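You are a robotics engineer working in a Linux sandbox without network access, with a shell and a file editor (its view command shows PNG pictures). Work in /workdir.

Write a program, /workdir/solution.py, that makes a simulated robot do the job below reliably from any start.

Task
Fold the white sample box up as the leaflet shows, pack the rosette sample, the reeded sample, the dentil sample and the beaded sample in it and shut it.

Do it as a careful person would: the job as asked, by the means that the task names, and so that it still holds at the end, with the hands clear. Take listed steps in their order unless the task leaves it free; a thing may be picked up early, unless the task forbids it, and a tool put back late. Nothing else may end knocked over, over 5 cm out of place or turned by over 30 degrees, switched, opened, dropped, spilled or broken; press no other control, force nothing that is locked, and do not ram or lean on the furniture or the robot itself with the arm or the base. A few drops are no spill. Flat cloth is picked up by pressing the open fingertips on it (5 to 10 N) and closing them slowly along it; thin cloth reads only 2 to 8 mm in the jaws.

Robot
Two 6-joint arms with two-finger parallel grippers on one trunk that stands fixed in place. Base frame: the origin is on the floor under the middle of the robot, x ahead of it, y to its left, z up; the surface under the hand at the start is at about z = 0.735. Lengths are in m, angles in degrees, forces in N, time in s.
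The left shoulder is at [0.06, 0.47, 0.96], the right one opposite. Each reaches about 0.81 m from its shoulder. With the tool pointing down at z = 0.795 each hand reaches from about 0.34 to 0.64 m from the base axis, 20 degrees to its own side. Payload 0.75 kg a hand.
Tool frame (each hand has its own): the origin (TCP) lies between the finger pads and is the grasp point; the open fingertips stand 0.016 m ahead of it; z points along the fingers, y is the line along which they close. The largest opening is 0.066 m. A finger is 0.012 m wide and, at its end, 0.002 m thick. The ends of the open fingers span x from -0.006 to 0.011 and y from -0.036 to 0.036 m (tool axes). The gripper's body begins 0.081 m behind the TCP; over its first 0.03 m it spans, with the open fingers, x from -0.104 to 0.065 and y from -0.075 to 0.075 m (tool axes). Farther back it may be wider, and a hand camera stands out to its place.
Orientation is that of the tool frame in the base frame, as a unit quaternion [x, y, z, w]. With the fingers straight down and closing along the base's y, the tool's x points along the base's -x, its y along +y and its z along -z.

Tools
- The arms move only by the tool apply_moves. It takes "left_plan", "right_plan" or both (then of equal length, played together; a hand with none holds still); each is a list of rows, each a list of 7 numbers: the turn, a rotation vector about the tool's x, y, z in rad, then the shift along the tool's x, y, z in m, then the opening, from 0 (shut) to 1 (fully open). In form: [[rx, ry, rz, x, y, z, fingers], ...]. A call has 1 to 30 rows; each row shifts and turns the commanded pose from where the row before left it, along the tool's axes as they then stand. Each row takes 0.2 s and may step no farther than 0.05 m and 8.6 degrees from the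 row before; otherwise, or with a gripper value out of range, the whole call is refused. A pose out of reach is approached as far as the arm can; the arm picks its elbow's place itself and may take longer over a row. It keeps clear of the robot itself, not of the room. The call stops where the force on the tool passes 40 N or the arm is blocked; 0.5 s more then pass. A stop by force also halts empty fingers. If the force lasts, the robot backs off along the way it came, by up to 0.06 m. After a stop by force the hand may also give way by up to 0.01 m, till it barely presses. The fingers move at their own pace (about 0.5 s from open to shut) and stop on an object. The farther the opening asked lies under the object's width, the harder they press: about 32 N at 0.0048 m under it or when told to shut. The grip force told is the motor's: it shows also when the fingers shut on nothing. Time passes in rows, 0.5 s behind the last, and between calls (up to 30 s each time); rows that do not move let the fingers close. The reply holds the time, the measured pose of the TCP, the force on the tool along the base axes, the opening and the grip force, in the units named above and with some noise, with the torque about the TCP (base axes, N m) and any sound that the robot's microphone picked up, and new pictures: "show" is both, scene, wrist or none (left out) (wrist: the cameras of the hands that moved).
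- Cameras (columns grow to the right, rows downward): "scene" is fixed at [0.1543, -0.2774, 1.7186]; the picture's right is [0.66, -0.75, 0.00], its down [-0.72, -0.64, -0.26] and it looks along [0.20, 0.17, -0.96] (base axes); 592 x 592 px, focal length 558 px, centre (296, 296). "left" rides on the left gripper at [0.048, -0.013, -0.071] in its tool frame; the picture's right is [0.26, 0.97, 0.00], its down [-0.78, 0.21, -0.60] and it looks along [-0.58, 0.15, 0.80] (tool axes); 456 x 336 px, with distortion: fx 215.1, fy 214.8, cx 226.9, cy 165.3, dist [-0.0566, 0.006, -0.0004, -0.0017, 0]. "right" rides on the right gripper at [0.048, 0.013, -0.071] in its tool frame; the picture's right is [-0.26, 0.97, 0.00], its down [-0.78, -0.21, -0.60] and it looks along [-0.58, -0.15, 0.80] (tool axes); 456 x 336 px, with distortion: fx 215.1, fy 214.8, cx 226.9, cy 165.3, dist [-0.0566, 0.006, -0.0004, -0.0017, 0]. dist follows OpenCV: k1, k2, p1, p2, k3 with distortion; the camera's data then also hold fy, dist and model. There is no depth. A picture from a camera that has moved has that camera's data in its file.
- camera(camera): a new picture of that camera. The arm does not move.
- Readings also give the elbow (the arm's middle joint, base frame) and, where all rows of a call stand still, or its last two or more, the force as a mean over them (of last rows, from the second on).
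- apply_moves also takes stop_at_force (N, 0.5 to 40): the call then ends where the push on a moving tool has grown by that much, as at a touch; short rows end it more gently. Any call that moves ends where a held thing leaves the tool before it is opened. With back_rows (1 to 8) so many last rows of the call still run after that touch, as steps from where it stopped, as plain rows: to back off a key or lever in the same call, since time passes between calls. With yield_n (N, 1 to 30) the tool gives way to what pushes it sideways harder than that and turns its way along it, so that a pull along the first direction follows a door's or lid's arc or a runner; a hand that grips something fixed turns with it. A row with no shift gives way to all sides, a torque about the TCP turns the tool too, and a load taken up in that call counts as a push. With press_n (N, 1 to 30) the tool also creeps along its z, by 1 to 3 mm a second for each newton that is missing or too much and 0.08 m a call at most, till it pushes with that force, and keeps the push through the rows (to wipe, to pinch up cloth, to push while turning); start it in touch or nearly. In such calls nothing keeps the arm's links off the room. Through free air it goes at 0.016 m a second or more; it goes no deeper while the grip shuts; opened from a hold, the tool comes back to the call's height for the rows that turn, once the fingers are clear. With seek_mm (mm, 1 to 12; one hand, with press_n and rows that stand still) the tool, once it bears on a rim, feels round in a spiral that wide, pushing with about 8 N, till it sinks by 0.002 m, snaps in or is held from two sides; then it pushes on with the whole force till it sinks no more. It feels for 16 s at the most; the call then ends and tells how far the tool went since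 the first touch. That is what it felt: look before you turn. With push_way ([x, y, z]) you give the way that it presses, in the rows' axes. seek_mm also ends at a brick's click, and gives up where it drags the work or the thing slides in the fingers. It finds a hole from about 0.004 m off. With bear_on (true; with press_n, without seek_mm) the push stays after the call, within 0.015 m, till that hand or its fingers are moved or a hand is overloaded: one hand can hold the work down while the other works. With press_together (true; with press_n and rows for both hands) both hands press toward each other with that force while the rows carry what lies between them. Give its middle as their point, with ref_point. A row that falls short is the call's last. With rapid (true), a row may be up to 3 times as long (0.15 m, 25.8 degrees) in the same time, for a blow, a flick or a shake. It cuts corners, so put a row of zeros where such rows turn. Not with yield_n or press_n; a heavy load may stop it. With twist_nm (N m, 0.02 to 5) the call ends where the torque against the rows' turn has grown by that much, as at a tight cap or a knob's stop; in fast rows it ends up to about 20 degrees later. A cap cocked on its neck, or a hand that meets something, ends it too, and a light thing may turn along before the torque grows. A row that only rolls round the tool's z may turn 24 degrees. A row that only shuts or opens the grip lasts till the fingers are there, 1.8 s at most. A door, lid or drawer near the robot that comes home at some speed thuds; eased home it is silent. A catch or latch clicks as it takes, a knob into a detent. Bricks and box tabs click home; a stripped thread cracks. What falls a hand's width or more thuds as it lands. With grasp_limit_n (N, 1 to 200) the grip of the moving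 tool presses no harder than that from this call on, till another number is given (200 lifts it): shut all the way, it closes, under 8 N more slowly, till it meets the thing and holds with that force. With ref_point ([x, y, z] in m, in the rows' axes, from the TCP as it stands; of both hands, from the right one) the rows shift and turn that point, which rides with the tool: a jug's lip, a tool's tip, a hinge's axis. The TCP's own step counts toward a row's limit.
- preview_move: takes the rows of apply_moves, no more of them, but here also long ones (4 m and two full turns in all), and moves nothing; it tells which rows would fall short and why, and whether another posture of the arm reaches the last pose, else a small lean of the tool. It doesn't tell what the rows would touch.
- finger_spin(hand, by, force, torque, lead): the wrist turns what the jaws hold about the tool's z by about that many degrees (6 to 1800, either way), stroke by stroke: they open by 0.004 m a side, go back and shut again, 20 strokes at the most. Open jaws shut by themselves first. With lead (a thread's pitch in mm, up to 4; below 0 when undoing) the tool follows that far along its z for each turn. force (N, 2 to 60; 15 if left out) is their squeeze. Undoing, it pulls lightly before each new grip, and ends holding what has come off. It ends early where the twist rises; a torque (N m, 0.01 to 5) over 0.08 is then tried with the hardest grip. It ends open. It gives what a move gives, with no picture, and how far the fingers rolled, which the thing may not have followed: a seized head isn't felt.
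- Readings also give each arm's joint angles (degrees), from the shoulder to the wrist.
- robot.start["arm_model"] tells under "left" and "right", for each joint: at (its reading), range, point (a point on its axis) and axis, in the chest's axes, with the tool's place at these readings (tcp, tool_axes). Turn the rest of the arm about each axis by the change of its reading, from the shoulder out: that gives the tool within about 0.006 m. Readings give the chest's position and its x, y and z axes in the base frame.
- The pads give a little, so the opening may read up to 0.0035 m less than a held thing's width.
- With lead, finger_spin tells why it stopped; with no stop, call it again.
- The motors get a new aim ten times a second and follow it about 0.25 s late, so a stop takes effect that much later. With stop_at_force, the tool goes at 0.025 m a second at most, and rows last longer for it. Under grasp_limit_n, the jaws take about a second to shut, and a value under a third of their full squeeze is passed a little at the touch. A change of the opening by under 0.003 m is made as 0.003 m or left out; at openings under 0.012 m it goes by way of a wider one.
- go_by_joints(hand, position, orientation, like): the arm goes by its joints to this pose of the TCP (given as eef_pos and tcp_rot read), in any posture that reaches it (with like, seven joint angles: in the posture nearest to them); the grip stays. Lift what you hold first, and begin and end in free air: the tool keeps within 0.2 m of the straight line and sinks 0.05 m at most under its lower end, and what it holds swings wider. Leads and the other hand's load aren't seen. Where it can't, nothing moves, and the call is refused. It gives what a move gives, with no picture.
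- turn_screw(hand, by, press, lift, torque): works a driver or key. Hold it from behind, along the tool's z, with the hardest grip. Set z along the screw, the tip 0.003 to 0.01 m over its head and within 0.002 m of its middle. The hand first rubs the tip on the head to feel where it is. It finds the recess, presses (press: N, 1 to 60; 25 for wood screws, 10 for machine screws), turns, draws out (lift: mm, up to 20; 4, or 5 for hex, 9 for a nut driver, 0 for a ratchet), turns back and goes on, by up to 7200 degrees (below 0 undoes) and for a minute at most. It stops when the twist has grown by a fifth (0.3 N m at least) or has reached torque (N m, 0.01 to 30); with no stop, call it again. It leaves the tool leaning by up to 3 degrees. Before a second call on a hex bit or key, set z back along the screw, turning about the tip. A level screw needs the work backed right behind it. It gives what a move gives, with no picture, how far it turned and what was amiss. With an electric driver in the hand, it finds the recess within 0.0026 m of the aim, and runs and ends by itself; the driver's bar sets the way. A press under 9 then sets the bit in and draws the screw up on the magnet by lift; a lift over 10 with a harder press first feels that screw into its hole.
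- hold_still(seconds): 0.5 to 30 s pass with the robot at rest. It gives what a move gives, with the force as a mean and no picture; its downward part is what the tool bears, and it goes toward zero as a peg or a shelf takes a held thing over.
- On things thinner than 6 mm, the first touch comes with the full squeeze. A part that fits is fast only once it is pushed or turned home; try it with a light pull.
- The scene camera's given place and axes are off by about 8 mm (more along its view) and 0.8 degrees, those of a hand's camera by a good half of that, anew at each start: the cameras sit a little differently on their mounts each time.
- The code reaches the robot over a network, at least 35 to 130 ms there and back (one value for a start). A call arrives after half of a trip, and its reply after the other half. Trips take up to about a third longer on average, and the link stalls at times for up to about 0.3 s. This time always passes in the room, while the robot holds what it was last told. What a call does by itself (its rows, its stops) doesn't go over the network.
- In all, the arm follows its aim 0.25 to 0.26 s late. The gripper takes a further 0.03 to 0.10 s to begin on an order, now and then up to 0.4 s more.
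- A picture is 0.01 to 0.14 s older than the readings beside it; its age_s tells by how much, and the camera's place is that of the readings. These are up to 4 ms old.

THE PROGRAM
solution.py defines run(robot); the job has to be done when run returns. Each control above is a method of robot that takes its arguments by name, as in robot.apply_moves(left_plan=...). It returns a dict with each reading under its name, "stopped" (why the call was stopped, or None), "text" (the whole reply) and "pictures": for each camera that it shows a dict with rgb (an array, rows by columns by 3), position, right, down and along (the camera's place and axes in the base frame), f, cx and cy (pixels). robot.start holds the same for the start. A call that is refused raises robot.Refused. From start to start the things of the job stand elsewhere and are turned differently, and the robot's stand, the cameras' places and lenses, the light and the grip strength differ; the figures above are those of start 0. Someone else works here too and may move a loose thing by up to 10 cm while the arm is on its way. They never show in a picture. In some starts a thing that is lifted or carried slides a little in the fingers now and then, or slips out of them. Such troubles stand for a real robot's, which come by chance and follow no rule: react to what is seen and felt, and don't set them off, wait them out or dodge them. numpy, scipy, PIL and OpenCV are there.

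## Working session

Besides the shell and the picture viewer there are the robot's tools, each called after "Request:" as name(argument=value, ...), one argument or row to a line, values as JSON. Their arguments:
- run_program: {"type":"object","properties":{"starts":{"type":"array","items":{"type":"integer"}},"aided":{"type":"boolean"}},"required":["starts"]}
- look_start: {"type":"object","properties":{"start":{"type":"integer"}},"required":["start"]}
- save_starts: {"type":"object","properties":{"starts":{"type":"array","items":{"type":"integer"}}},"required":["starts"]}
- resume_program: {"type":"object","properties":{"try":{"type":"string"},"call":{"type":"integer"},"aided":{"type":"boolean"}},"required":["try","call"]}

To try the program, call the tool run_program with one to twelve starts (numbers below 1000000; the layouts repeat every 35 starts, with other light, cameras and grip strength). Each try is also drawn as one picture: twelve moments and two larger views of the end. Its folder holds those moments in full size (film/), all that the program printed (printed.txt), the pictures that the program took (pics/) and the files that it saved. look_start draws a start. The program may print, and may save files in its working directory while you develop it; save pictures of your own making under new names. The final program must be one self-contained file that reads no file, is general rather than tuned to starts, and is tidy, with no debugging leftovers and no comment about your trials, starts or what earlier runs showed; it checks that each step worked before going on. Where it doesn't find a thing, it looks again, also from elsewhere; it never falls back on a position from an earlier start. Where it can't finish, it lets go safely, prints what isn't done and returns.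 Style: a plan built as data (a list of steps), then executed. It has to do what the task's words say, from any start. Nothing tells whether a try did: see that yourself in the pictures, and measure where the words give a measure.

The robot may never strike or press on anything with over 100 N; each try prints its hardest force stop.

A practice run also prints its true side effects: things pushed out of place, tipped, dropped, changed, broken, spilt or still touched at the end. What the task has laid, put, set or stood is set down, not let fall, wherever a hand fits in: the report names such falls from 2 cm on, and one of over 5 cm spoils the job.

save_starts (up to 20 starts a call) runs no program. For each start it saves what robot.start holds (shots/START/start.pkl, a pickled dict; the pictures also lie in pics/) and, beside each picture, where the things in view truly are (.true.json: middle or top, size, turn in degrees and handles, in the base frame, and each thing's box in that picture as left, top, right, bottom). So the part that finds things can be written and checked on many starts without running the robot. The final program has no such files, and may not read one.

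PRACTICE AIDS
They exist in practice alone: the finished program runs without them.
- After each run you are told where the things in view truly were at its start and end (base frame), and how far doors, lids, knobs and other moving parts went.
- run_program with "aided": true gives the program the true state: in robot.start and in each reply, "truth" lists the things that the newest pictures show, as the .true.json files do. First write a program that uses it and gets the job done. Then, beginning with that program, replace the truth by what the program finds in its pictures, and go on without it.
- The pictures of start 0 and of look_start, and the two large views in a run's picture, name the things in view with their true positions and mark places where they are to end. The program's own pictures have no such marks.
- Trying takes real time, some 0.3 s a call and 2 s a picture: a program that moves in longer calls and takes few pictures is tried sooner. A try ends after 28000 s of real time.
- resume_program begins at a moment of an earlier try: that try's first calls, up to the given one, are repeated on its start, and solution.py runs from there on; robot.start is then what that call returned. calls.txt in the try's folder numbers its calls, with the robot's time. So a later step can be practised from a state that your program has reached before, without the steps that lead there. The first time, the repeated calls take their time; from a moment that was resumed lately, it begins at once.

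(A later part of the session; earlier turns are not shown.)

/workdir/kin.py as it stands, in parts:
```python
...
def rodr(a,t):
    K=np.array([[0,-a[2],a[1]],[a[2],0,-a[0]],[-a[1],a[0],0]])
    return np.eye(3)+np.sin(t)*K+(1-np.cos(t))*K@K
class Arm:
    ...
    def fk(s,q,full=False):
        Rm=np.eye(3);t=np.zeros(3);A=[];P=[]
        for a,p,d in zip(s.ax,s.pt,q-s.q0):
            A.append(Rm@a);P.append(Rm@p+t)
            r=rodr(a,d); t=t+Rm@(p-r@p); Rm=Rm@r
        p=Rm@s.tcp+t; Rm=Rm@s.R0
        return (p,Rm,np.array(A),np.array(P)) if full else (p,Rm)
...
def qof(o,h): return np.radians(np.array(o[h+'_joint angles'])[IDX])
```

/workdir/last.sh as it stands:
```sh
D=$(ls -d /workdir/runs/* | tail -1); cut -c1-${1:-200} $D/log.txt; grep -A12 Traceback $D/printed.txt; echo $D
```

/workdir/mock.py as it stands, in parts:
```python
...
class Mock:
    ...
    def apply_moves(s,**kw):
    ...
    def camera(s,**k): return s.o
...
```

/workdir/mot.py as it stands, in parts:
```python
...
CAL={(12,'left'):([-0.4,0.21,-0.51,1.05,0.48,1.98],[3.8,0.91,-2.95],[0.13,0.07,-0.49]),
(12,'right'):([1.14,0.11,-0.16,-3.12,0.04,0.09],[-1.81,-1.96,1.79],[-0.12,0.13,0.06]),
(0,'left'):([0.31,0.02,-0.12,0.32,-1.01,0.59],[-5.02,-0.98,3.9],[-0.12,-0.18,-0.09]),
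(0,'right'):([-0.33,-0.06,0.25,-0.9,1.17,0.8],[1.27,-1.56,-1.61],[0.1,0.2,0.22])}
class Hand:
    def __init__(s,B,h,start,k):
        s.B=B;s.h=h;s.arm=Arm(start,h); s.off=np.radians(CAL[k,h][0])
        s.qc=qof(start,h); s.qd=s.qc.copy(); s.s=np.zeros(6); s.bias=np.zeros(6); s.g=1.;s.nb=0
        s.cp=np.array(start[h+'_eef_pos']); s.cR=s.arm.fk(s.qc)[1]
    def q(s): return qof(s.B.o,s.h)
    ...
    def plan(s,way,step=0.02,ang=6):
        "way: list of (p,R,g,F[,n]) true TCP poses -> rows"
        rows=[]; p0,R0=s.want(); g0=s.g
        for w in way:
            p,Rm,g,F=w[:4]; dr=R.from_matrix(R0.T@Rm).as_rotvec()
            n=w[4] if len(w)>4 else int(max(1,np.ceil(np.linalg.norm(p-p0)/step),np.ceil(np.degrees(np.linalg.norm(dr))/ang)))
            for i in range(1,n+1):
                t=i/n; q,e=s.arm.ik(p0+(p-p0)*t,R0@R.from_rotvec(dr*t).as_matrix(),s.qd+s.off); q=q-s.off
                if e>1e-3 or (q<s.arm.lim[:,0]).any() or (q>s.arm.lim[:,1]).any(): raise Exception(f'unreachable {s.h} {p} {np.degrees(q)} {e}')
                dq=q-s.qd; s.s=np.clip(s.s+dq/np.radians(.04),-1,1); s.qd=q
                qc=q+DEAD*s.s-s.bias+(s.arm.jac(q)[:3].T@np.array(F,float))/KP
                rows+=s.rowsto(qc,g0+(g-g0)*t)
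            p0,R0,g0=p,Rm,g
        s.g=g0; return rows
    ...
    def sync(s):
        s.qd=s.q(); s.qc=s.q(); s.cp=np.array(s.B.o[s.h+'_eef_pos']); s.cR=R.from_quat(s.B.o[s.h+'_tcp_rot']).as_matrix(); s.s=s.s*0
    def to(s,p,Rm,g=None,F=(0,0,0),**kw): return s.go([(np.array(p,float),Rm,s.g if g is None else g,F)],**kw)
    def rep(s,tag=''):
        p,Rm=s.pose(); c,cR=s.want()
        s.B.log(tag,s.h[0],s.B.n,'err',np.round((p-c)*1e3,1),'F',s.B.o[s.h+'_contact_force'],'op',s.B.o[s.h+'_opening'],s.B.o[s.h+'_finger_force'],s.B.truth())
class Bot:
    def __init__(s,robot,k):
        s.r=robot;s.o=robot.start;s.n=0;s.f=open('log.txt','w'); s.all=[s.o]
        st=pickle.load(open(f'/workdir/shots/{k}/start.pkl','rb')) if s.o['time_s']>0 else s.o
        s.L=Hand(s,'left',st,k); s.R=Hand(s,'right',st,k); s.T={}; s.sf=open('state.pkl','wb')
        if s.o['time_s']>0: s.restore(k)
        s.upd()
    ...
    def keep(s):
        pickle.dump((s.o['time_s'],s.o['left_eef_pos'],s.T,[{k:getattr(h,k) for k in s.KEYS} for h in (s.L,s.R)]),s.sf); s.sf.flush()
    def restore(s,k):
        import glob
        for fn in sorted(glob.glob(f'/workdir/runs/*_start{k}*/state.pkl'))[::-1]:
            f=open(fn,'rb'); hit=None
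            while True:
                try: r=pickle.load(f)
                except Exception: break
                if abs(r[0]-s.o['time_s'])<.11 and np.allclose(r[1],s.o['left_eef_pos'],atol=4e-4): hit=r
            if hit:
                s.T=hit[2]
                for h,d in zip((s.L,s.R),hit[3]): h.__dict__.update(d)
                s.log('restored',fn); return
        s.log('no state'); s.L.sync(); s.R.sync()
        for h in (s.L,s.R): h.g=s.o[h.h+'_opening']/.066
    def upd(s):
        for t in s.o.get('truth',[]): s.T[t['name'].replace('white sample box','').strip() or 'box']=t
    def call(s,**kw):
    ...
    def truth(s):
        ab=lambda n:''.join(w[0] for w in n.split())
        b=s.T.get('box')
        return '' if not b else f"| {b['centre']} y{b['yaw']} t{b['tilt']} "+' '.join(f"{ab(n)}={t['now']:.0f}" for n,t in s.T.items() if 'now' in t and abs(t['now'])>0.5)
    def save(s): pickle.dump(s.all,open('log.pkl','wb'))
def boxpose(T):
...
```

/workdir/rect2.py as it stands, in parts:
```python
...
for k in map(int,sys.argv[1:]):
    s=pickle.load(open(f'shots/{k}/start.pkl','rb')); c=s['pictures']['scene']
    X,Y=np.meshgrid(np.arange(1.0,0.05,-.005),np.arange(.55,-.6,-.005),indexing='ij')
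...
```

View /workdir/v/a.png

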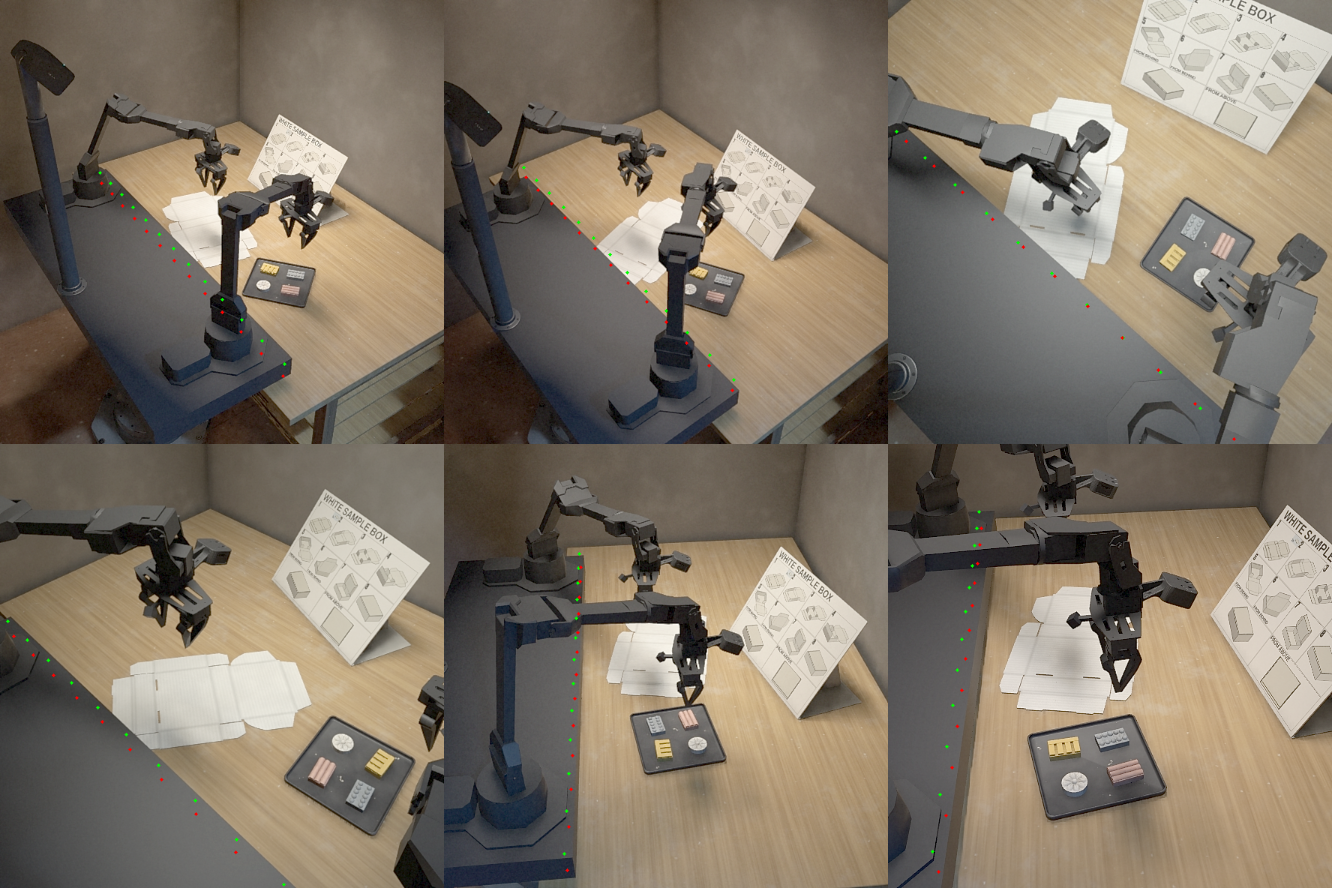

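```bash
cd /workdir
cat > m2.py <<'E'
import numpy as np, pickle, cv2, glob
from scipy.spatial.transform import Rotation as R
from kin import *
from mot import CAL, boxpose
np.set_printoptions(precision=4,suppress=True,linewidth=170)
TZ=0.735
def Rz(a): return rodr([0,0,1],np.radians(a))
def Ry(a): return rodr([0,1,0],np.radians(a))
def Rx(a): return rodr([1,0,0],np.radians(a))
DOWN=np.diag([-1.,1,-1])
DEAD=np.radians([.17,1.03,.45,.2,.3,.25])
KP=np.array([100,140,200,40,80,20.])
def aim(jaw,lean=0,toward=None):
    "tool y along azimuth jaw; body leaning by lean toward azimuth toward (default: jaw)"
    t=jaw if toward is None else toward
    return Rz(t)@Ry(lean)@Rz(jaw-t-90)@DOWN
class W:
    "waypoint: point P of finger f (0: middle) at opening op; order g; force F"
    def __init__(s,P,Rm,op=0.,f=0,F=(0,0,0),n=None,g=None,z=0.016):
        s.tip=np.array([.0035,f*op/2,z]); s.R=Rm; s.p=np.array(P,float)-Rm@s.tip; s.g=op/.066 if g is None else g; s.F=np.array(F,float); s.n=n
class Hand:
    def __init__(s,B,h,start,k):
        s.B=B;s.h=h;s.arm=Arm(start,h); s.off=np.radians(CAL[k,h][0]); s.sg=1 if h=='left' else -1
        s.qc=qof(start,h); s.qd=s.qc.copy(); s.s=np.zeros(6); s.bias=np.zeros(6); s.g=1.;s.nb=0; s.F=np.zeros(3); s.tip=np.zeros(3); s.ex=np.zeros(6)
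        s.cp=np.array(start[h+'_eef_pos']); s.cR=s.arm.fk(s.qc)[1]
    def q(s): return qof(s.B.o,s.h)
    def pose(s): return s.arm.fk(s.q()+s.off)
    def want(s): return s.arm.fk(s.qd+s.off)
    def op(s): return s.B.o[s.h+'_opening']
    def at(s,f=0): p,Rm=s.pose(); return p+Rm@[.0035,f*s.op()/2,.016]
    def err(s):
        p,Rm=s.pose(); c,cR=s.want(); return p+Rm@s.tip-c-cR@s.tip
    def ik(s,p,Rm,seed):
        q,e=s.arm.ik(p,Rm,seed+s.off); q=q-s.off
        if e>1e-3 or (q<s.arm.lim[:,0]).any() or (q>s.arm.lim[:,1]).any(): raise Exception(f'unreachable {s.h} {p} {np.degrees(q)} {e}')
        return q
    def solve(s,w):
        d=w.p-s.arm.pt[1]; a=np.arctan2(d[1],d[0]); x=-w.R[:,0]; r=(np.arctan2(x[1],x[0])-a+np.pi)%(2*np.pi)-np.pi
        return s.ik(w.p,w.R,np.array([-a,.5,1.,0,1.4,r]))
    def step(s,q,g,F):
        s.s=np.clip(s.s+(q-s.qd)/np.radians(.04),-1,1); s.qd=q; s.F=F; s.g=g
        p,Rm,A,P=s.arm.fk(q,True); tau=np.cross(A,p+Rm@s.tip-P)@F
        return s.rowsto(q+DEAD*s.s-s.bias+s.ex+tau/KP,g)
    def plan(s,way,step=0.02,ang=6):
        rows=[]
        for w in way:
            p0,R0=s.want(); g0,F0=s.g,s.F; s.tip=w.tip
            a,b=p0+R0@w.tip,w.p+w.R@w.tip; dr=R.from_matrix(R0.T@w.R).as_rotvec()
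            n=w.n or int(max(1,np.ceil(np.linalg.norm(b-a)/step),np.ceil(np.degrees(np.linalg.norm(dr))/ang)))
            for t in np.arange(1,n+1)/n:
                Rm=R0@R.from_rotvec(dr*t).as_matrix()
                rows+=s.step(s.ik(a+(b-a)*t-Rm@w.tip,Rm,s.qd),g0+(w.g-g0)*t if w.g else 0,F0+(w.F-F0)*t)
        return rows
    def rowsto(s,qc,g):
        p,Rm=s.arm.fk(qc); s.qc=qc; dr=R.from_matrix(s.cR.T@Rm).as_rotvec(); d=p-s.cp
        n=int(max(1,np.ceil(np.linalg.norm(d)/0.049),np.ceil(np.degrees(np.linalg.norm(dr))/8.5))); rows=[]
        for i in range(n):
            rows.append([float(x) for x in np.r_[dr/n,s.cR.T@d/n,np.clip(g,0,1)]]); s.cR=s.cR@R.from_rotvec(dr/n).as_matrix()
        s.cp=p; return rows
    def send(s,rows,**kw):
        while rows:
            k=dict(kw)
            if len(rows)>30: k.pop('show',None)
            s.B.call(**{s.h+'_plan':rows[:30]},**k); rows=rows[30:]
            if s.B.o['stopped']:
                s.sync(); s.B.keep(); return False
        s.B.keep(); return True
    def go(s,*way,step=0.02,ang=6,free=False,**kw):
        if free: s.ex=s.ex*0
        ok=s.send(s.plan(way,step,ang),**kw)
        if free and ok: s.nb+=1; s.bias+=(s.q()-s.qd)*max(0.3,1/s.nb)
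        return ok
    def settle(s,tol=0.001,n=3,free=True):
        for i in range(n):
            if np.linalg.norm(s.err())<tol: break
            e=s.qd-s.q(); big=np.abs(e)>np.radians(.06)
            same=big&(np.sign(e)*s.s>0.5); s.s=np.where(big,np.sign(e),s.s)
            if free: s.bias-=e*same
            else: s.ex=s.ex+e*big
            if not s.send(s.step(s.qd,s.g,s.F)): return False
        return True
    def travel(s,w,z=0.86,**kw):
        "up, over by the joints, down to w"
        s.ex=s.ex*0; s.F=s.F*0; p,Rm=s.want(); rows=[]; s.tip=np.zeros(3)
        if p[2]<z-.01:
            u=W(p,Rm,z=0); u.tip=np.zeros(3); u.g=s.g; u.p=p-Rm[:,2]*(z-p[2])/max(.5,-Rm[2,2]); rows+=s.plan([u],0.03)
        top=W(w.p,w.R,z=0,g=w.g); top.p=w.p-w.R[:,2]*max(0,z-w.p[2])/max(.5,-w.R[2,2]); q1=s.solve(top); q0=s.qd; g0=s.g
        n=int(max(1,np.ceil(np.abs(q1-q0).max()/np.radians(7)),np.ceil(np.linalg.norm(top.p-s.want()[0])/.035)))
        for t in np.arange(1,n+1)/n: rows+=s.step(q0+(q1-q0)*t,g0+(w.g-g0)*t,s.F)
        if w.p[2]<z: rows+=s.plan([w],0.025)
        ok=s.send(rows,**kw); s.tip=w.tip
        if ok: s.nb+=1; s.bias+=(s.q()-s.qd)*max(0.3,1/s.nb)
        return ok
    def sync(s):
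        s.qd=s.q(); s.qc=s.q(); s.cp=np.array(s.B.o[s.h+'_eef_pos']); s.cR=R.from_quat(s.B.o[s.h+'_tcp_rot']).as_matrix(); s.s=s.s*0; s.ex=s.ex*0; s.F=s.F*0
    def rep(s,tag=''):
        s.B.log(tag,s.h[0],s.B.n,'e',np.round(s.err()*1e3,1),'F',np.round(s.B.o[s.h+'_contact_force']).astype(int),'op',s.op(),s.B.o[s.h+'_finger_force'],s.B.truth())
class Bot:
    KEYS='qc qd s bias g nb cp cR F tip ex'.split()
    def __init__(s,robot,k):
        s.r=robot;s.o=robot.start;s.n=0;s.f=open('log.txt','w')
        st=pickle.load(open(f'/workdir/shots/{k}/start.pkl','rb')) if s.o['time_s']>0 else s.o
        s.L=Hand(s,'left',st,k); s.R=Hand(s,'right',st,k); s.T={}; s.sf=open('state.pkl','wb')
        if s.o['time_s']>0: s.restore(k)
        s.upd()
    def keep(s):
        pickle.dump((s.o['time_s'],{k:v for k,v in s.o.items() if k not in('pictures','truth','text')},s.T,[{k:getattr(h,k) for k in s.KEYS} for h in (s.L,s.R)]),s.sf); s.sf.flush()
    def restore(s,k):
        for fn in sorted(glob.glob(f'/workdir/runs/*_start{k}*/state.pkl'))[::-1]:
            f=open(fn,'rb'); hit=None
            while True:
                try: r=pickle.load(f)
                except Exception: break
                if abs(r[0]-s.o['time_s'])<.11 and isinstance(r[1],dict) and all(np.allclose(r[1][h],s.o[h],atol=6e-4) for h in('left_eef_pos','right_eef_pos')): hit=r
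            if hit:
                s.T=hit[2]
                for h,d in zip((s.L,s.R),hit[3]): h.__dict__.update(d)
                s.log('restored',fn); return
        raise Exception('no state')
    def upd(s):
        for t in s.o.get('truth',[]): s.T[t['name'].replace('white sample box','').strip() or 'box']=t
    def call(s,**kw):
        s.o=s.r.apply_moves(**kw); s.n+=1; s.upd()
        if s.o['stopped']: s.log('STOP',s.o['stopped'][:150])
        for l in s.o['text'].split('\n'):
            if 'sound' in l or 'click' in l or 'short' in l: s.log('TEXT',l[:200])
    def look(s,c):
        o=s.r.camera(camera=c); s.n+=1
        for t in o.get('truth',[]): s.T[t['name'].replace('white sample box','').strip() or 'box']=t
        return o['pictures'][c] if 'pictures' in o else None
    def log(s,*a): print(*a,file=s.f,flush=True)
    def truth(s):
        ab=lambda n:''.join(w[0] for w in n.split())
        b=s.T.get('box')
        return '' if not b else f"| {b['centre'][0]:.3f} {b['centre'][1]:.3f} y{b['yaw']:.0f}"+(f" t{b['tilt']}" if b['tilt'] else '')+' '+' '.join(f"{ab(n)}={t['now']:.0f}" for n,t in s.T.items() if 'now' in t and abs(t['now'])>1.5)
E
python3 - <<'E'
import pickle,numpy as np,sys
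sys.path.insert(0,'/workdir')
from kin import *
s=pickle.load(open('/workdir/shots/12/start.pkl','rb'))
for h in('left','right'):
    a=Arm(s,h); print(np.round(a.ax,2).tolist(),np.degrees(a.q0).round(1))
E
cat > solution.py <<'E'
import sys; sys.path.insert(0,'/workdir')
from m2 import *
def run(robot):
    b=Bot(robot,12); L,Rr=b.L,b.R
    up=lambda z:np.array([0,0,z])
    t=np.array(b.T['sample tray']['centre']); t[2]=.739
    A=aim(120)
    Rr.travel(W(t+up(.03),A)); Rr.rep('over'); Rr.go(W(t+up(.008),A),step=.006,free=True); Rr.rep('near'); Rr.settle(); Rr.rep('settled')
    Rr.go(W(t,A,n=4),W(t,A,F=(0,0,-6),n=3)); Rr.rep('press')
    for d in (.02,.06,.16):
        Rr.go(W(t+[0,-d,0],A,F=(0,0,-6)),step=.008); Rr.rep('drag'); b.log(b.T['sample tray']['centre'],b.T['sample tray']['yaw'])
    Rr.go(W(t+[0,-d,.02],A,n=3)); Rr.travel(W([.35,-.35,.95],A))
    c,Rb=boxpose(b.T); c=c+up(.003)
    L.travel(W(c+up(.03),aim(81),.066)); L.rep('over'); L.go(W(c+up(.008),aim(81),.066),step=.006,free=True); L.rep('near'); L.settle(); L.rep('settled')
    F=(0,0,-6)
    L.go(W(c,aim(81),.066,n=4),W(c,aim(81),.066,F=F,n=3)); L.rep('press')
    for a in (90,110,130):
        L.go(W(c,aim(a),.066,F=F),ang=3); L.rep('turn %d'%a)
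    for a,y in ((130,.03),(110,.08),(90,.13),(90,.0),(70,-.05)):
        L.go(W(c+[0,y,0],aim(a),.066,F=F),ang=3,step=.008); L.rep('turn %d %.2f'%(a,y))
    L.go(W(c+[0,y,0.02],aim(a),.066,n=3)); L.rep('up')
E
sed -i 's/T\[t\[.name.\]\]=t$/T[t["name"]]=t/' mock.py; python3 mock.py 12
```

```text
[[0.0, 0.0, -1.0], [0.91, 0.42, 0.0], [0.91, 0.42, 0.0], [-0.42, 0.91, -0.02], [0.91, 0.42, -0.0], [0.01, -0.01, 1.0]] [65.5 44.2 44.6  0.1 92.1 65.3]
[[0.0, 0.0, 1.0], [-0.44, 0.9, 0.0], [-0.44, 0.9, 0.0], [0.86, 0.42, -0.29], [-0.44, 0.9, 0.0], [-0.01, -0.0, -1.0]] [ 2.60e+01 -1.19e+01  1.19e+02  1.00e-01  7.33e+01  2.58e+01]
mock ok
```

```bash
cd /workdir; sed -i 's/np.array(\[-a,.5,1.,0,1.4,r\])/np.array([-a*s.sg,.5,1.,0,1.4,r*s.sg])/' m2.py; python3 mock.py 12
```

```text
mock ok
```

Request:
run_program(
  starts=[12],
  aided=true,
)

```text
start 12: the program ran to its end; ended at 44 s after 26 calls; force stops 0; side effects: sample tray was pushed out of place; picture: runs/015_start12/film.png
truly, at the start (base frame, m): white sample box middle [0.343, 0.053, 0.736], turned -99.0 degrees; rosette sample middle [0.308, -0.267, 0.748], turned -66.0 degrees; white sample box inside top [0.344, 0.053, 0.738], turned -99.0 degrees; reeded sample middle [0.344, -0.349, 0.748], turned -62.0 degrees; dentil sample middle [0.384, -0.233, 0.748], turned -71.0 degrees; beaded sample middle [0.421, -0.315, 0.748], turned -63.0 degrees; white sample box right side middle [0.325, -0.061, 0.736], turned to 0.0 degrees (shut 90.0, open 0.0); white sample box right front ear middle [0.228, -0.045, 0.736], turned to -0.0 degrees (shut 90.0, open 0.0); white sample box front wall middle [0.249, 0.068, 0.736], turned to -0.0 degrees (shut 90.0, open 0.0); white sample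 box wall top middle [0.222, 0.072, 0.736], turned to -0.0 degrees (shut 90.0, open 0.0); white sample box inner wall middle [0.196, 0.076, 0.736], turned to 0.0 degrees (shut 90.0, open 0.0); white sample box right back ear middle [0.418, -0.076, 0.736], turned to 0.0 degrees (shut 90.0, open 0.0); sample tray middle [0.364, -0.291, 0.741], turned -66.0 degrees; white sample box back wall middle [0.437, 0.038, 0.736], turned to -0.0 degrees (shut 90.0, open 0.0); white sample box left side middle [0.361, 0.167, 0.736], turned to 0.0 degrees (shut 90.0, open 0.0); white sample box left front ear middle [0.265, 0.182, 0.736], turned to -0.0 degrees (shut 90.0, open 0.0)
truly, at the end (base frame, m): white sample box middle [0.334, -0.008, 0.737], turned -105.0 degrees; rosette sample middle [0.31, -0.422, 0.748], turned -66.0 degrees; white sample box inside top [0.336, -0.008, 0.738], turned -105.0 degrees; reeded sample middle [0.346, -0.504, 0.748], turned -62.0 degrees; dentil sample middle [0.386, -0.388, 0.748], turned -71.0 degrees; beaded sample middle [0.423, -0.469, 0.748], turned -63.0 degrees; white sample box back wall middle [0.426, -0.032, 0.736], turned to -0.0 degrees (shut 90.0, open 0.0); white sample box front wall middle [0.242, 0.016, 0.737], turned to 0.0 degrees (shut 90.0, open 0.0); white sample box left side middle [0.363, 0.104, 0.737], turned to 0.3 degrees (shut 90.0, open 0.0); white sample box right side middle [0.305, -0.119, 0.737], turned to 0.2 degrees (shut 90.0, open 0.0); white sample box wall top middle [0.216, 0.023, 0.737], turned to 0.0 degrees (shut 90.0, open 0.0); white sample box left back ear middle [0.455, 0.079, 0.737], turned to 0.2 degrees (shut 90.0, open 0.0); white sample box left front ear middle [0.269, 0.128,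 0.737], turned to 0.0 degrees (shut 90.0, open 0.0); white sample box inner wall middle [0.19, 0.03, 0.737], turned to 0.0 degrees (shut 90.0, open 0.0); white sample box right back ear middle [0.397, -0.143, 0.737], turned to 0.2 degrees (shut 90.0, open 0.0); white sample box right front ear middle [0.211, -0.094, 0.737], turned to 0.0 degrees (shut 90.0, open 0.0)
truly, parts that move: white sample box right side turns from 90 (shut) to 0 (open) degrees: 0 at the start, 0 to 0.2 on the way, 0.2 at the end; white sample box right front ear turns from 90 (shut) to 0 (open) degrees: -0 at the start, -0 to -0 on the way, 0 at the end; white sample box front wall turns from 90 (shut) to 0 (open) degrees: -0 at the start, -0 to -0 on the way, 0 at the end; white sample box wall top turns from 90 (shut) to 0 (open) degrees: -0 at the start, -0 to -0 on the way, 0 at the end; white sample box inner wall turns from 90 (shut) to 0 (open) degrees: 0 at the start, 0 to 0 on the way, 0 at the end; white sample box right back ear turns from 90 (shut) to 0 (open) degrees: 0 at the start, 0 to 0.2 on the way, 0.2 at the end; white sample box back wall turns from 90 (shut) to 0 (open) degrees: -0 at the start, -0 to -0 on the way, -0 at the end; white sample box left side turns from 90 (shut) to 0 (open) degrees: 0 at the start, 0 to 0.3 on the way, 0.3 at the end
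```

```bash
cd /workdir; sh last.sh
```

```text
over r 1 e [-3.7  0.8 -0.3] F [1 1 5] op 0.0 17.2 | 0.343 0.053 y-99 
near r 2 e [-1.7 -2.5 -4.1] F [-5 -2  5] op 0.0 16.8 | 0.343 0.053 y-99 
settled r 5 e [0.1 0.7 1.2] F [-4 -1  3] op 0.0 17.2 | 0.343 0.053 y-99 
press r 6 e [ 0.  -0.   0.1] F [ 0  0 18] op 0.0 17.4 | 0.343 0.053 y-99 
drag r 7 e [0.6 3.6 0.7] F [9 8 0] op 0.0 16.6 | 0.343 0.053 y-99 
[0.365, -0.307, 0.741] -66.0
drag r 8 e [1.6 4.4 0.4] F [ 8  6 -1] op 0.0 17.1 | 0.343 0.053 y-99 
[0.366, -0.345, 0.741] -66.0
drag r 9 e [1.9 3.7 0.1] F [10  2 -3] op 0.0 17.1 | 0.343 0.053 y-99 
[0.367, -0.445, 0.741] -66.0
over l 12 e [1.3 0.5 0.5] F [ 2 -3  6] op 0.066 0.0 | 0.343 0.053 y-99 
near l 13 e [ 0.3  2.1 -2.2] F [-1  2  4] op 0.066 0.0 | 0.343 0.053 y-99 
settled l 16 e [ 0.  -1.3  0.4] F [ 3 -5 -8] op 0.066 0.0 | 0.343 0.053 y-99 
press l 17 e [ 1.2 -2.4  0.9] F [-3  3 13] op 0.066 0.2 | 0.343 0.053 y-99 
turn 90 l 18 e [ 3.  -0.9  1.3] F [ 5 -6  2] op 0.066 0.1 | 0.340 0.054 y-99 
turn 110 l 19 e [3.  1.9 1. ] F [ 5 -4  0] op 0.066 0.0 | 0.336 0.055 y-98 
turn 130 l 20 e [1.8 3.4 0.2] F [ 11 -11   2] op 0.066 0.0 | 0.334 0.053 y-98 
turn 130 0.03 l 21 e [-3.2 -3.9  0.4] F [  8 -15   0] op 0.066 0.0 | 0.330 0.072 y-98 
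turn 110 0.08 l 22 e [-3.2 -4.2  1.3] F [  7 -14   1] op 0.0655 0.1 | 0.333 0.115 y-105 
turn 90 0.13 l 23 e [-2.7 -3.1  0.9] F [  8 -11  -2] op 0.0655 0.0 | 0.341 0.157 y-110 
turn 90 0.00 l 24 e [2.2 2.8 1. ] F [-7 16 12] op 0.065 0.0 | 0.344 0.037 y-104 
turn 70 -0.05 l 25 e [4.9 4.8 0.5] F [-8 18 12] op 0.065 0.1 | 0.336 -0.007 y-105 
up l 26 e [-1.3  0.2 -1.4] F [ 0  0 -8] op 0.066 0.1 | 0.334 -0.008 y-105 
/workdir/runs/015_start12
```

```bash
cd /workdir
cat > ops.py <<'E'
from m2 import *
def up(z): return np.array([0,0,z])
def az(a): return np.array([np.cos(np.radians(a)),np.sin(np.radians(a)),0])
def wrap(a): return (a+180)%360-180
def both(b,wl,wr,**kw):
    rl,rr=b.L.plan(wl),b.R.plan(wr)
    for r,o in ((rl,rr),(rr,rl)):
        while len(r)<len(o): r.append([0,0,0,0,0,0,r[-1][6]])
    while rl:
        b.call(left_plan=rl[:30],right_plan=rr[:30],**kw); rl,rr=rl[30:],rr[30:]
        if b.o['stopped']: b.L.sync(); b.R.sync(); b.keep(); return False
    b.keep(); return True
def facing(jaw,lean=0,toward=None,out=0):
    "of the two ways round, the one whose bracket (-x) points nearest to azimuth out; sign tells which finger is toward jaw"
    t=jaw if toward is None else toward
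    if abs(wrap(jaw-90-out))<=90: return aim(jaw,lean,t),1
    return aim(jaw+180,lean,t),-1
def press(H,P,A,F):
    H.travel(W(P+up(.03),A)); H.go(W(P+up(.006),A),step=.008,free=True)
    H.go(W(P,A,n=3),W(P,A,F=(0,0,-F),n=3)); H.rep('press')
def lift(H,z=.03):
    p,Rm=H.want(); w=W(p+Rm@H.tip+up(z),Rm,n=3); w.tip=H.tip; w.p=p+up(z); w.g=H.g; H.ex=H.ex*0; H.go(w)
def park(H): H.travel(W([.34,.27*H.sg,.93],aim(90),.066))
def drag(H,P,Q,A,F=6):
    press(H,P,A,F); H.go(W(Q,A,F=(0,0,-F)),step=.012); H.rep('drag'); lift(H)
class Fr:
    def __init__(s,b):
        s.c,s.R=boxpose(b.T); s.yaw=np.degrees(np.arctan2(s.R[1,0],s.R[0,0]))
    def __call__(s,u,v,z=0): return s.c+s.R@[u,v,z]
def turn(b,mid,yaw):
    f=Fr(b); m=f(0,.058,.003); d=wrap(yaw-f.yaw); mid=np.r_[mid,m[2]]; r=.085
    A=[aim(90,20,110),aim(90,20,-110)]
    for H,a in zip((b.L,b.R),A): press(H,m+H.sg*r*az(90-d/2),a,6)
    n=int(max(abs(d)/5,np.linalg.norm(mid-m)/.008,2))
    ws=[[W(m+(mid-m)*t+H.sg*r*az(90-d/2+d*t),a,F=(0,0,-6),n=1) for t in np.arange(1,n+1)/n] for H,a in zip((b.L,b.R),A)]
    both(b,*ws); b.L.rep('turn'); b.R.rep('turn')
    lift(b.L); lift(b.R)
def pinch(b,H,name,E,n,Lf,tilt=38,G=14,F=10,out=0):
    f=Fr(b); E=f(*E); n=n+f.yaw; N=az(n)
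    A=lambda t:facing(n,t,out=out)[0]; s=facing(n,out=out)[1]
    op=Lf+.014; P=E-N*(Lf+.008)+up(.003); t0=np.degrees(.0021/op)
    H.travel(W(P+up(.03),A(t0),op,-s),grasp_limit_n=G); H.go(W(P+up(.005),A(t0),op,-s),step=.008,free=True); H.settle(); H.rep('over')
    H.go(W(P,A(t0),op,-s,n=3),W(P,A(t0),op,-s,F=(0,0,-4),n=2)); H.rep('on'); b.log(' z',(np.array([H.at(-s)[2],H.at(s)[2]])-TZ)*1e3)
    op=Lf+.002; P=P+N*.006
    H.go(W(P,A(t0),op,-s,F=(0,0,-4),n=4)); H.rep('closed'); b.log(' z',(np.array([H.at(-s)[2],H.at(s)[2]])-TZ)*1e3)
    H.go(W(P,A(t0),op,-s,F=(0,0,-F),n=2)); H.go(W(P,A(t0),op,-s,F=(0,0,-F),n=4,g=0)); H.rep('squeeze'); b.log(' z',(np.array([H.at(-s)[2],H.at(s)[2]])-TZ)*1e3)
    for t in (-6,-16,-27,-tilt):
        H.go(W(P,A(t),op,-s,F=(0,0,-F),g=0),ang=3); H.rep(t)
    H.go(W(P,A(-tilt+22),op,-s,F=(0,0,-4),g=0),ang=4); H.rep('back'); H.g=op/.066
    H.go(W(P+up(.002),A(-tilt+22),op+.012,-s,n=2),W(P+up(.04),A(-tilt+22),op+.012,-s,n=3)); H.rep('free')
def sweep(b,H,f,hinge,n,r,a0,a1,lean,toward,op=.03,Fn=5,z0=.004):
    h=f(*hinge,.0015); N=az(n+f.yaw); A,s=facing(toward,lean)
    def P(a,r=r,d=.0015): a=np.radians(a); return h+N*(r*np.cos(a)+d*np.sin(a))+up(r*np.sin(a)-d*np.cos(a))
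    def Fv(a): a=np.radians(a); return Fn*(-N*np.sin(a)+up(np.cos(a)))
    S=h+N*(r+.022)+up(z0-.0015)
    H.travel(W(S+up(.03),A,op,s)); H.go(W(S+up(.004),A,op,s),step=.008,free=True); H.settle(.0015); H.rep('start')
    H.go(W(h+N*(r+.002)+up(z0),A,op,s,n=4)); H.rep('under')
    for aa in np.array_split(np.linspace(a0,a1,int((a1-a0)/8)+1),4):
        H.go(*[W(P(a),A,op,s,F=Fv(a),n=1) for a in aa]); H.rep('%.0f'%aa[-1])
    H.settle(.0015,free=False); H.rep('end')
    H.ex=H.ex*0; H.go(*[W(P(a),A,op,s,n=1) for a in np.linspace(a1,a1-45,6)[1:]]); H.rep('back'); lift(H,.04)
E
cat > solution.py <<'E'
import sys; sys.path.insert(0,'/workdir')
from ops import *
def run(robot):
    b=Bot(robot,12); L,Rr=b.L,b.R
    t=np.array(b.T['sample tray']['centre']); t[2]=.739
    park(L)
    drag(Rr,t,[.40,-.45,.739],aim(120))
    turn(b,np.array([.375,0])+.058*az(55)[:2],-35)
    park(Rr)
    pinch(b,L,'left side',(-.1395,0),180,.048)
    park(L)
E
python3 mock.py 12
```

```text
mock ok
```

Request:
run_program(
  starts=[12],
  aided=true,
)

```text
start 12: the program ran to its end; ended at 64 s after 31 calls; force stops 0; side effects: sample tray was pushed out of place; picture: runs/016_start12/film.png
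truly, at the start (base frame, m): white sample box middle [0.343, 0.053, 0.736], turned -99.0 degrees; rosette sample middle [0.308, -0.267, 0.748], turned -66.0 degrees; white sample box inside top [0.344, 0.053, 0.738], turned -99.0 degrees; reeded sample middle [0.344, -0.349, 0.748], turned -62.0 degrees; dentil sample middle [0.384, -0.233, 0.748], turned -71.0 degrees; beaded sample middle [0.421, -0.315, 0.748], turned -63.0 degrees; white sample box right side middle [0.325, -0.061, 0.736], turned to 0.0 degrees (shut 90.0, open 0.0); white sample box right front ear middle [0.228, -0.045, 0.736], turned to -0.0 degrees (shut 90.0, open 0.0); white sample box front wall middle [0.249, 0.068, 0.736], turned to -0.0 degrees (shut 90.0, open 0.0); white sample box wall top middle [0.222, 0.072, 0.736], turned to -0.0 degrees (shut 90.0, open 0.0); white sample box inner wall middle [0.196, 0.076, 0.736], turned to 0.0 degrees (shut 90.0, open 0.0); white sample box right back ear middle [0.418, -0.076, 0.736], turned to 0.0 degrees (shut 90.0, open 0.0); sample tray middle [0.364, -0.291, 0.741], turned -66.0 degrees; white sample box back wall middle [0.437, 0.038, 0.736], turned to -0.0 degrees (shut 90.0, open 0.0); white sample box left side middle [0.361, 0.167, 0.736], turned to 0.0 degrees (shut 90.0, open 0.0); white sample box left front ear middle [0.265, 0.182, 0.736], turned to -0.0 degrees (shut 90.0, open 0.0)
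truly, at the end (base frame, m): white sample box middle [0.389, 0.012, 0.736], turned -49.0 degrees; rosette sample middle [0.344, -0.422, 0.748], turned -66.0 degrees; white sample box inside top [0.39, 0.013, 0.738], turned -49.0 degrees; reeded sample middle [0.381, -0.504, 0.748], turned -62.0 degrees; dentil sample middle [0.421, -0.387, 0.748], turned -71.0 degrees; beaded sample middle [0.458, -0.47, 0.748], turned -63.0 degrees; white sample box left back ear middle [0.386, 0.16, 0.742], turned to 0.2 degrees (shut 90.0, open 0.0); white sample box left lid wing middle [0.463, 0.214, 0.737], turned to 0.7 degrees (shut 90.0, open 0.0); white sample box right front ear middle [0.391, -0.139, 0.737], turned to -0.0 degrees (shut 90.0, open 0.0); white sample box left side middle [0.314, 0.099, 0.742], turned to 12.2 degrees (shut 90.0, open 0.0); sample tray middle [0.401, -0.446, 0.741], turned -66.0 degrees; white sample box inner wall middle [0.277, -0.085, 0.737], turned to -0.0 degrees (shut 90.0, open 0.0); white sample box wall top middle [0.297, -0.068, 0.737], turned to -0.0 degrees (shut 90.0, open 0.0); white sample box front wall middle [0.317, -0.05, 0.737], turned to 0.3 degrees (shut 90.0, open 0.0); white sample box right side middle [0.464, -0.075, 0.737], turned to 0.3 degrees (shut 90.0, open 0.0); white sample box back wall middle [0.461, 0.074, 0.736], turned to 0.0 degrees (shut 90.0, open 0.0)
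truly, parts that move: white sample box right side turns from 90 (shut) to 0 (open) degrees: 0 at the start, 0 to 0.3 on the way, 0.3 at the end; white sample box right front ear turns from 90 (shut) to 0 (open) degrees: -0 at the start, -0 to -0 on the way, -0 at the end; white sample box front wall turns from 90 (shut) to 0 (open) degrees: -0 at the start, -0 to 0.3 on the way, 0.3 at the end; white sample box wall top turns from 90 (shut) to 0 (open) degrees: -0 at the start, -0 to -0 on the way, -0 at the end; white sample box inner wall turns from 90 (shut) to 0 (open) degrees: 0 at the start, 0 to 0 on the way, -0 at the end; white sample box right back ear turns from 90 (shut) to 0 (open) degrees: 0 at the start, 0 to 0.3 on the way, 0.3 at the end; white sample box back wall turns from 90 (shut) to 0 (open) degrees: -0 at the start, -0 to 0.2 on the way, 0 at the end; white sample box left side turns from 90 (shut) to 0 (open) degrees: 0 at the start, 0 to 41.4 on the way, 12.2 at the end
```

```bash
cd /workdir; sh last.sh
```

```text
press r 4 e [-2.1 -0.1  0.2] F [-5 -3 21] op 0.0 17.4 | 0.343 0.053 y-99 
drag r 5 e [-0.3  6.1 -0. ] F [-9  5 16] op 0.0 17.4 | 0.343 0.053 y-99 
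press l 9 e [ 2.3 -2.3  0.9] F [-4  7 17] op 0.0 17.9 | 0.343 0.052 y-99 
press r 12 e [0.2 1.9 1.3] F [-5 -9 20] op 0.0 17.5 | 0.343 0.052 y-99 
turn l 13 e [8.9 3.4 1.8] F [15 -4  3] op 0.0 18.0 | 0.371 0.026 y-54 
turn r 13 e [-8.3  2.6  1.8] F [-18 -14  21] op 0.0 17.1 | 0.371 0.026 y-54 
over l 20 e [-0.6 -0.3 -0.6] F [  5 -11  -9] op 0.0615 0.0 | 0.372 0.021 y-53 
on l 21 e [-0.7  0.6  0.3] F [-2  2 11] op 0.0615 0.1 | 0.372 0.021 y-53 
 z [3.2729 0.7866]
closed l 22 e [-0.4  0.4  0.7] F [0 0 5] op 0.0508 3.3 | 0.370 0.024 y-53 
 z [3.7202 1.7599]
squeeze l 24 e [-0.4  0.8  0.7] F [-2  1 15] op 0.0498 13.4 | 0.370 0.024 y-53 
 z [3.6524 1.8187]
-6 l 25 e [-0.6  1.1  0.2] F [-7 12 20] op 0.049 13.3 | 0.370 0.024 y-53 ls=9
-16 l 26 e [-0.2  0.2  1. ] F [-9 14 20] op 0.0485 12.1 | 0.370 0.024 y-53 ls=20
-27 l 27 e [-1.9  2.1 -0.1] F [-14  17  24] op 0.044 10.6 | 0.370 0.024 y-53 ls=30
-38 l 28 e [-1.3  2.1 -0.2] F [-13  20  23] op 0.0435 12.8 | 0.370 0.024 y-53 ls=41
STOP stopped in row 6 (left hand): the held thing left the tool; the commanded pose is now the measured one
back l 29 e [ 0.  0. -0.] F [ 2 -3  0] op 0.0063 0.0 | 0.372 0.021 y-54 ls=12
free l 30 e [ 0.6 -0.3 -2.1] F [-1  0 -8] op 0.0622 0.0 | 0.389 0.012 y-49 ls=12
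/workdir/runs/016_start12
```

```bash
cd /workdir; python3 - <<'E'
s=open('ops.py').read()
a=s.index("    H.go(W(P,A(-tilt+22),op,-s,F=(0,0,-4),g=0)"); e=s.index("def sweep")
s=s[:a]+"""    H.go(W(P,A(-tilt),op,-s,g=0,n=2)); H.g=H.op()/.066
    H.go(W(P+up(.003),A(-tilt),op+.006,-s,n=2),W(P+up(.03)-N*.015,A(-tilt+10),op+.006,-s,n=3)); H.rep('free')
"""+s[e:]
open('ops.py','w').write(s)
E
cat > solution.py <<'E'
import sys; sys.path.insert(0,'/workdir')
from ops import *
def run(robot):
    b=Bot(robot,12); L,Rr=b.L,b.R
    if robot.start['time_s']==0: b.T['box'].update(centre=[.389,.012,.736],yaw=-49)
    f=Fr(b)
    press(Rr,f(-.025,0,.003),facing(-100,28)[0],9)
    sweep(b,L,f,(-.0916,0),180,.038,16,117,42,115)
    b.look('scene'); lift(Rr); park(L); park(Rr)
    pinch(b,Rr,'right side',(.1395,0),0,.048,tilt=42)
    f=Fr(b); park(Rr)
    press(L,f(.025,0,.003),facing(110,25)[0],9)
    sweep(b,Rr,f,(.0916,0),0,.038,16,117,42,-80)
    lift(L); park(L); park(Rr)
E
python3 mock.py 12; tail -1 runs/016_start12/calls.txt
```

```text
31 64.3 s apply_movesTraceback (most recent call last):
  File "/workdir/mock.py", line 30, in <module>
    runpy.run_path('/workdir/solution.py')['run'](Mock(int(sys.argv[1]))); print('mock ok')
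    ~~~~~~~~~~~~~~~~~~~~~~~~~~~~~~~~~~~~~~~~~~~~~^^^^^^^^^^^^^^^^^^^^^^^^
  File "/workdir/solution.py", line 10, in run
    pinch(b,Rr,'right side',(.1395,0),0,.048,tilt=42)
    ~~~~~^^^^^^^^^^^^^^^^^^^^^^^^^^^^^^^^^^^^^^^^^^^^
  File "/workdir/ops.py", line 48, in pinch
    H.go(W(P,A(t),op,-s,F=(0,0,-F),g=0),ang=3); H.rep(t)
    ~~~~^^^^^^^^^^^^^^^^^^^^^^^^^^^^^^^^^^^^^^
  File "/workdir/m2.py", line 70, in go
    ok=s.send(s.plan(way,step,ang),**kw)
              ~~~~~~^^^^^^^^^^^^^^
  File "/workdir/m2.py", line 52, in plan
    rows+=s.step(s.ik(a+(b-a)*t-Rm@w.tip,Rm,s.qd),g0+(w.g-g0)*t if w.g else 0,F0+(w.F-F0)*t)
                 ~~~~^^^^^^^^^^^^^^^^^^^^^^^^^^^^
  File "/workdir/m2.py", line 35, in ik
    if e>1e-3 or (q<s.arm.lim[:,0]).any() or (q>s.arm.lim[:,1]).any(): raise Exception(f'unreachable {s.h} {p} {np.degrees(q)} {e}')
                                                                       ^^^^^^^^^^^^^^^^^^^^^^^^^^^^^^^^^^^^^^^^^^^^^^^^^^^^^^^^^^^^^
Exception: unreachable right [ 0.4571 -0.0611  0.7658] [ 56.3561  70.5291  34.6017 -32.1447  87.5475  21.9343] 4.5247342226467646e-07
```

```bash
cd /workdir; cat > reach.py <<'E'
import sys,pickle
from ops import *
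st=pickle.load(open('shots/12/start.pkl','rb'))
class B: pass
b=B(); b.o=st; HH={'L':Hand(b,'left',st,12),'R':Hand(b,'right',st,12)}
def body(p,Rm,op):
    P=[(x,y,z) for x in(-.03,.03) for y in(-.075,.075) for z in(-.081,-.111)]+[(x,y,z) for x in(-.104,) for y in(-.025,.025) for z in(-.085,-.13)]+[(.065,y,z) for y in(-.028,.028) for z in(-.06,-.09)]
    return p+np.array(P)@Rm.T
def margin(H,w):
    try: q=H.solve(w)
    except Exception: return -9
    m=min(70-np.degrees(q[1]),(np.degrees(q[2])-2)/2.5,126-np.degrees(q[4]))
    P=body(w.p,w.R,0)
    if (np.maximum(P[:,0]-.18,P[:,2]-.833)<.008).any(): return -8
    return m
def table(name,fn,yaw,xs=(.34,.36,.38,.40),ys=(.12,.08,.04,0,-.04,-.08,-.12)):
    print(name,'yaw',yaw,'y:',ys)
    for x in xs:
        f=Fr.__new__(Fr); r=[]
        for y in ys:
            f.c=np.array([x,y,TZ]); f.R=Rz(yaw); f.yaw=yaw
            r.append(min(margin(HH[h],w) for h,w in fn(f)))
        print(' ',x,' '.join('%3.0f'%v for v in r))
if __name__=='__main__':
  def pin(h,P,n,t=42):
    def fn(f):
        o=[]
        for a in (2,-t):
            A,s=facing(n+f.yaw,a); o.append((h,W(f(*P,.003),A,.05,-s)))
        return o
    return fn
  for yaw in(-35,):
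    table('pinch left',pin('L',(-.09,0),180),yaw); table('pinch right',pin('R',(.09,0),0),yaw); table('pinch front R',pin('R',(0,-.123),-90),yaw); table('pinch lwing',pin('L',(-.087,.2),180),yaw)
    table('hold R',lambda f:[('R',W(f(-.025,0,.003),facing(-100,28)[0]))],yaw); table('hold L',lambda f:[('L',W(f(.025,0,.003),facing(110,28)[0]))],yaw)
E
python3 reach.py
```

```text
pinch left yaw -35 y: (0.12, 0.08, 0.04, 0, -0.04, -0.08, -0.12)
  0.34  -8  -8  -8  -8  -9  -9  -9
  0.36  -8  -8  -8  -9  -9  -9  -9
  0.38  19  13   6  -9  -9  -9  -9
  0.4  16  11   2  -9  -9  -9  -9
pinch right yaw -35 y: (0.12, 0.08, 0.04, 0, -0.04, -0.08, -0.12)
  0.34  -9  -9  -9  10  17  22  27
  0.36  -9  -9  -9   8  15  21  25
  0.38  -9  -9  -9   5  13  19  23
  0.4  -9  -9  -9  -9  10  16  20
pinch front R yaw -35 y: (0.12, 0.08, 0.04, 0, -0.04, -0.08, -0.12)
  0.34  -9  -9  -8  -8  -8  -8  -8
  0.36  -9  -9  -9   8  15  21  25
  0.38  -9  -9  -9   6  13  19  23
  0.4  -9  -9  -9   2  11  17  21
pinch lwing yaw -35 y: (0.12, 0.08, 0.04, 0, -0.04, -0.08, -0.12)
  0.34  24  21  18  13   8  -9  -9
  0.36  21  18  15  10   3  -9  -9
  0.38  18  15  11   6  -9  -9  -9
  0.4  15  12   7   1  -9  -9  -9
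hold R yaw -35 y: (0.12, 0.08, 0.04, 0, -0.04, -0.08, -0.12)
  0.34  10  17  23  28  32  36  39
  0.36   8  16  22  26  31  34  38
  0.38   5  14  20  25  29  33  36
  0.4   1  11  18  23  27  31  34
hold L yaw -35 y: (0.12, 0.08, 0.04, 0, -0.04, -0.08, -0.12)
  0.34  37  34  30  26  21  15   6
  0.36  35  32  28  24  19  12   3
  0.38  34  31  27  22  17  10  -9
  0.4  32  29  25  20  15   7  -9
```

```bash
cd /workdir; cat >> ops.py <<'E'
def hold(b,H,u,v,to=None,F=9,lean=28):
    f=Fr(b); A=facing(105*H.sg,lean)[0]; P=f(u,v,.003)
    press(H,P,A,F if to is None else 5)
    if to is not None:
        P=P+np.r_[to,TZ]-f.c; H.go(W(P,A,F=(0,0,-5)),step=.012); P=H.at(); P[2]=TZ+.003
        H.go(W(P,A,F=(0,0,-F),n=3)); H.rep('slid')
E
cat > solution.py <<'E'
import sys; sys.path.insert(0,'/workdir')
from ops import *
def run(robot):
    b=Bot(robot,12); L,Rr=b.L,b.R
    mock=robot.start['time_s']==0
    if mock: b.T['box'].update(centre=[.389,.012,.736],yaw=-49)
    hold(b,Rr,-.025,0)
    sweep(b,L,Fr(b),(-.0916,0),180,.038,16,117,42,115)
    b.look('scene'); lift(Rr); park(L)
    hold(b,Rr,0,0,(.375,-.06)); lift(Rr)
    if mock: b.T['box'].update(centre=[.375,-.06,.736],yaw=-49)
    pinch(b,Rr,'right side',(.1395,0),0,.048,tilt=42)
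    park(Rr)
    hold(b,L,.025,0)
    sweep(b,Rr,Fr(b),(.0916,0),0,.038,16,117,42,-80)
    lift(L); park(L); park(Rr)
E
python3 mock.py 12
```

```text
mock ok
```

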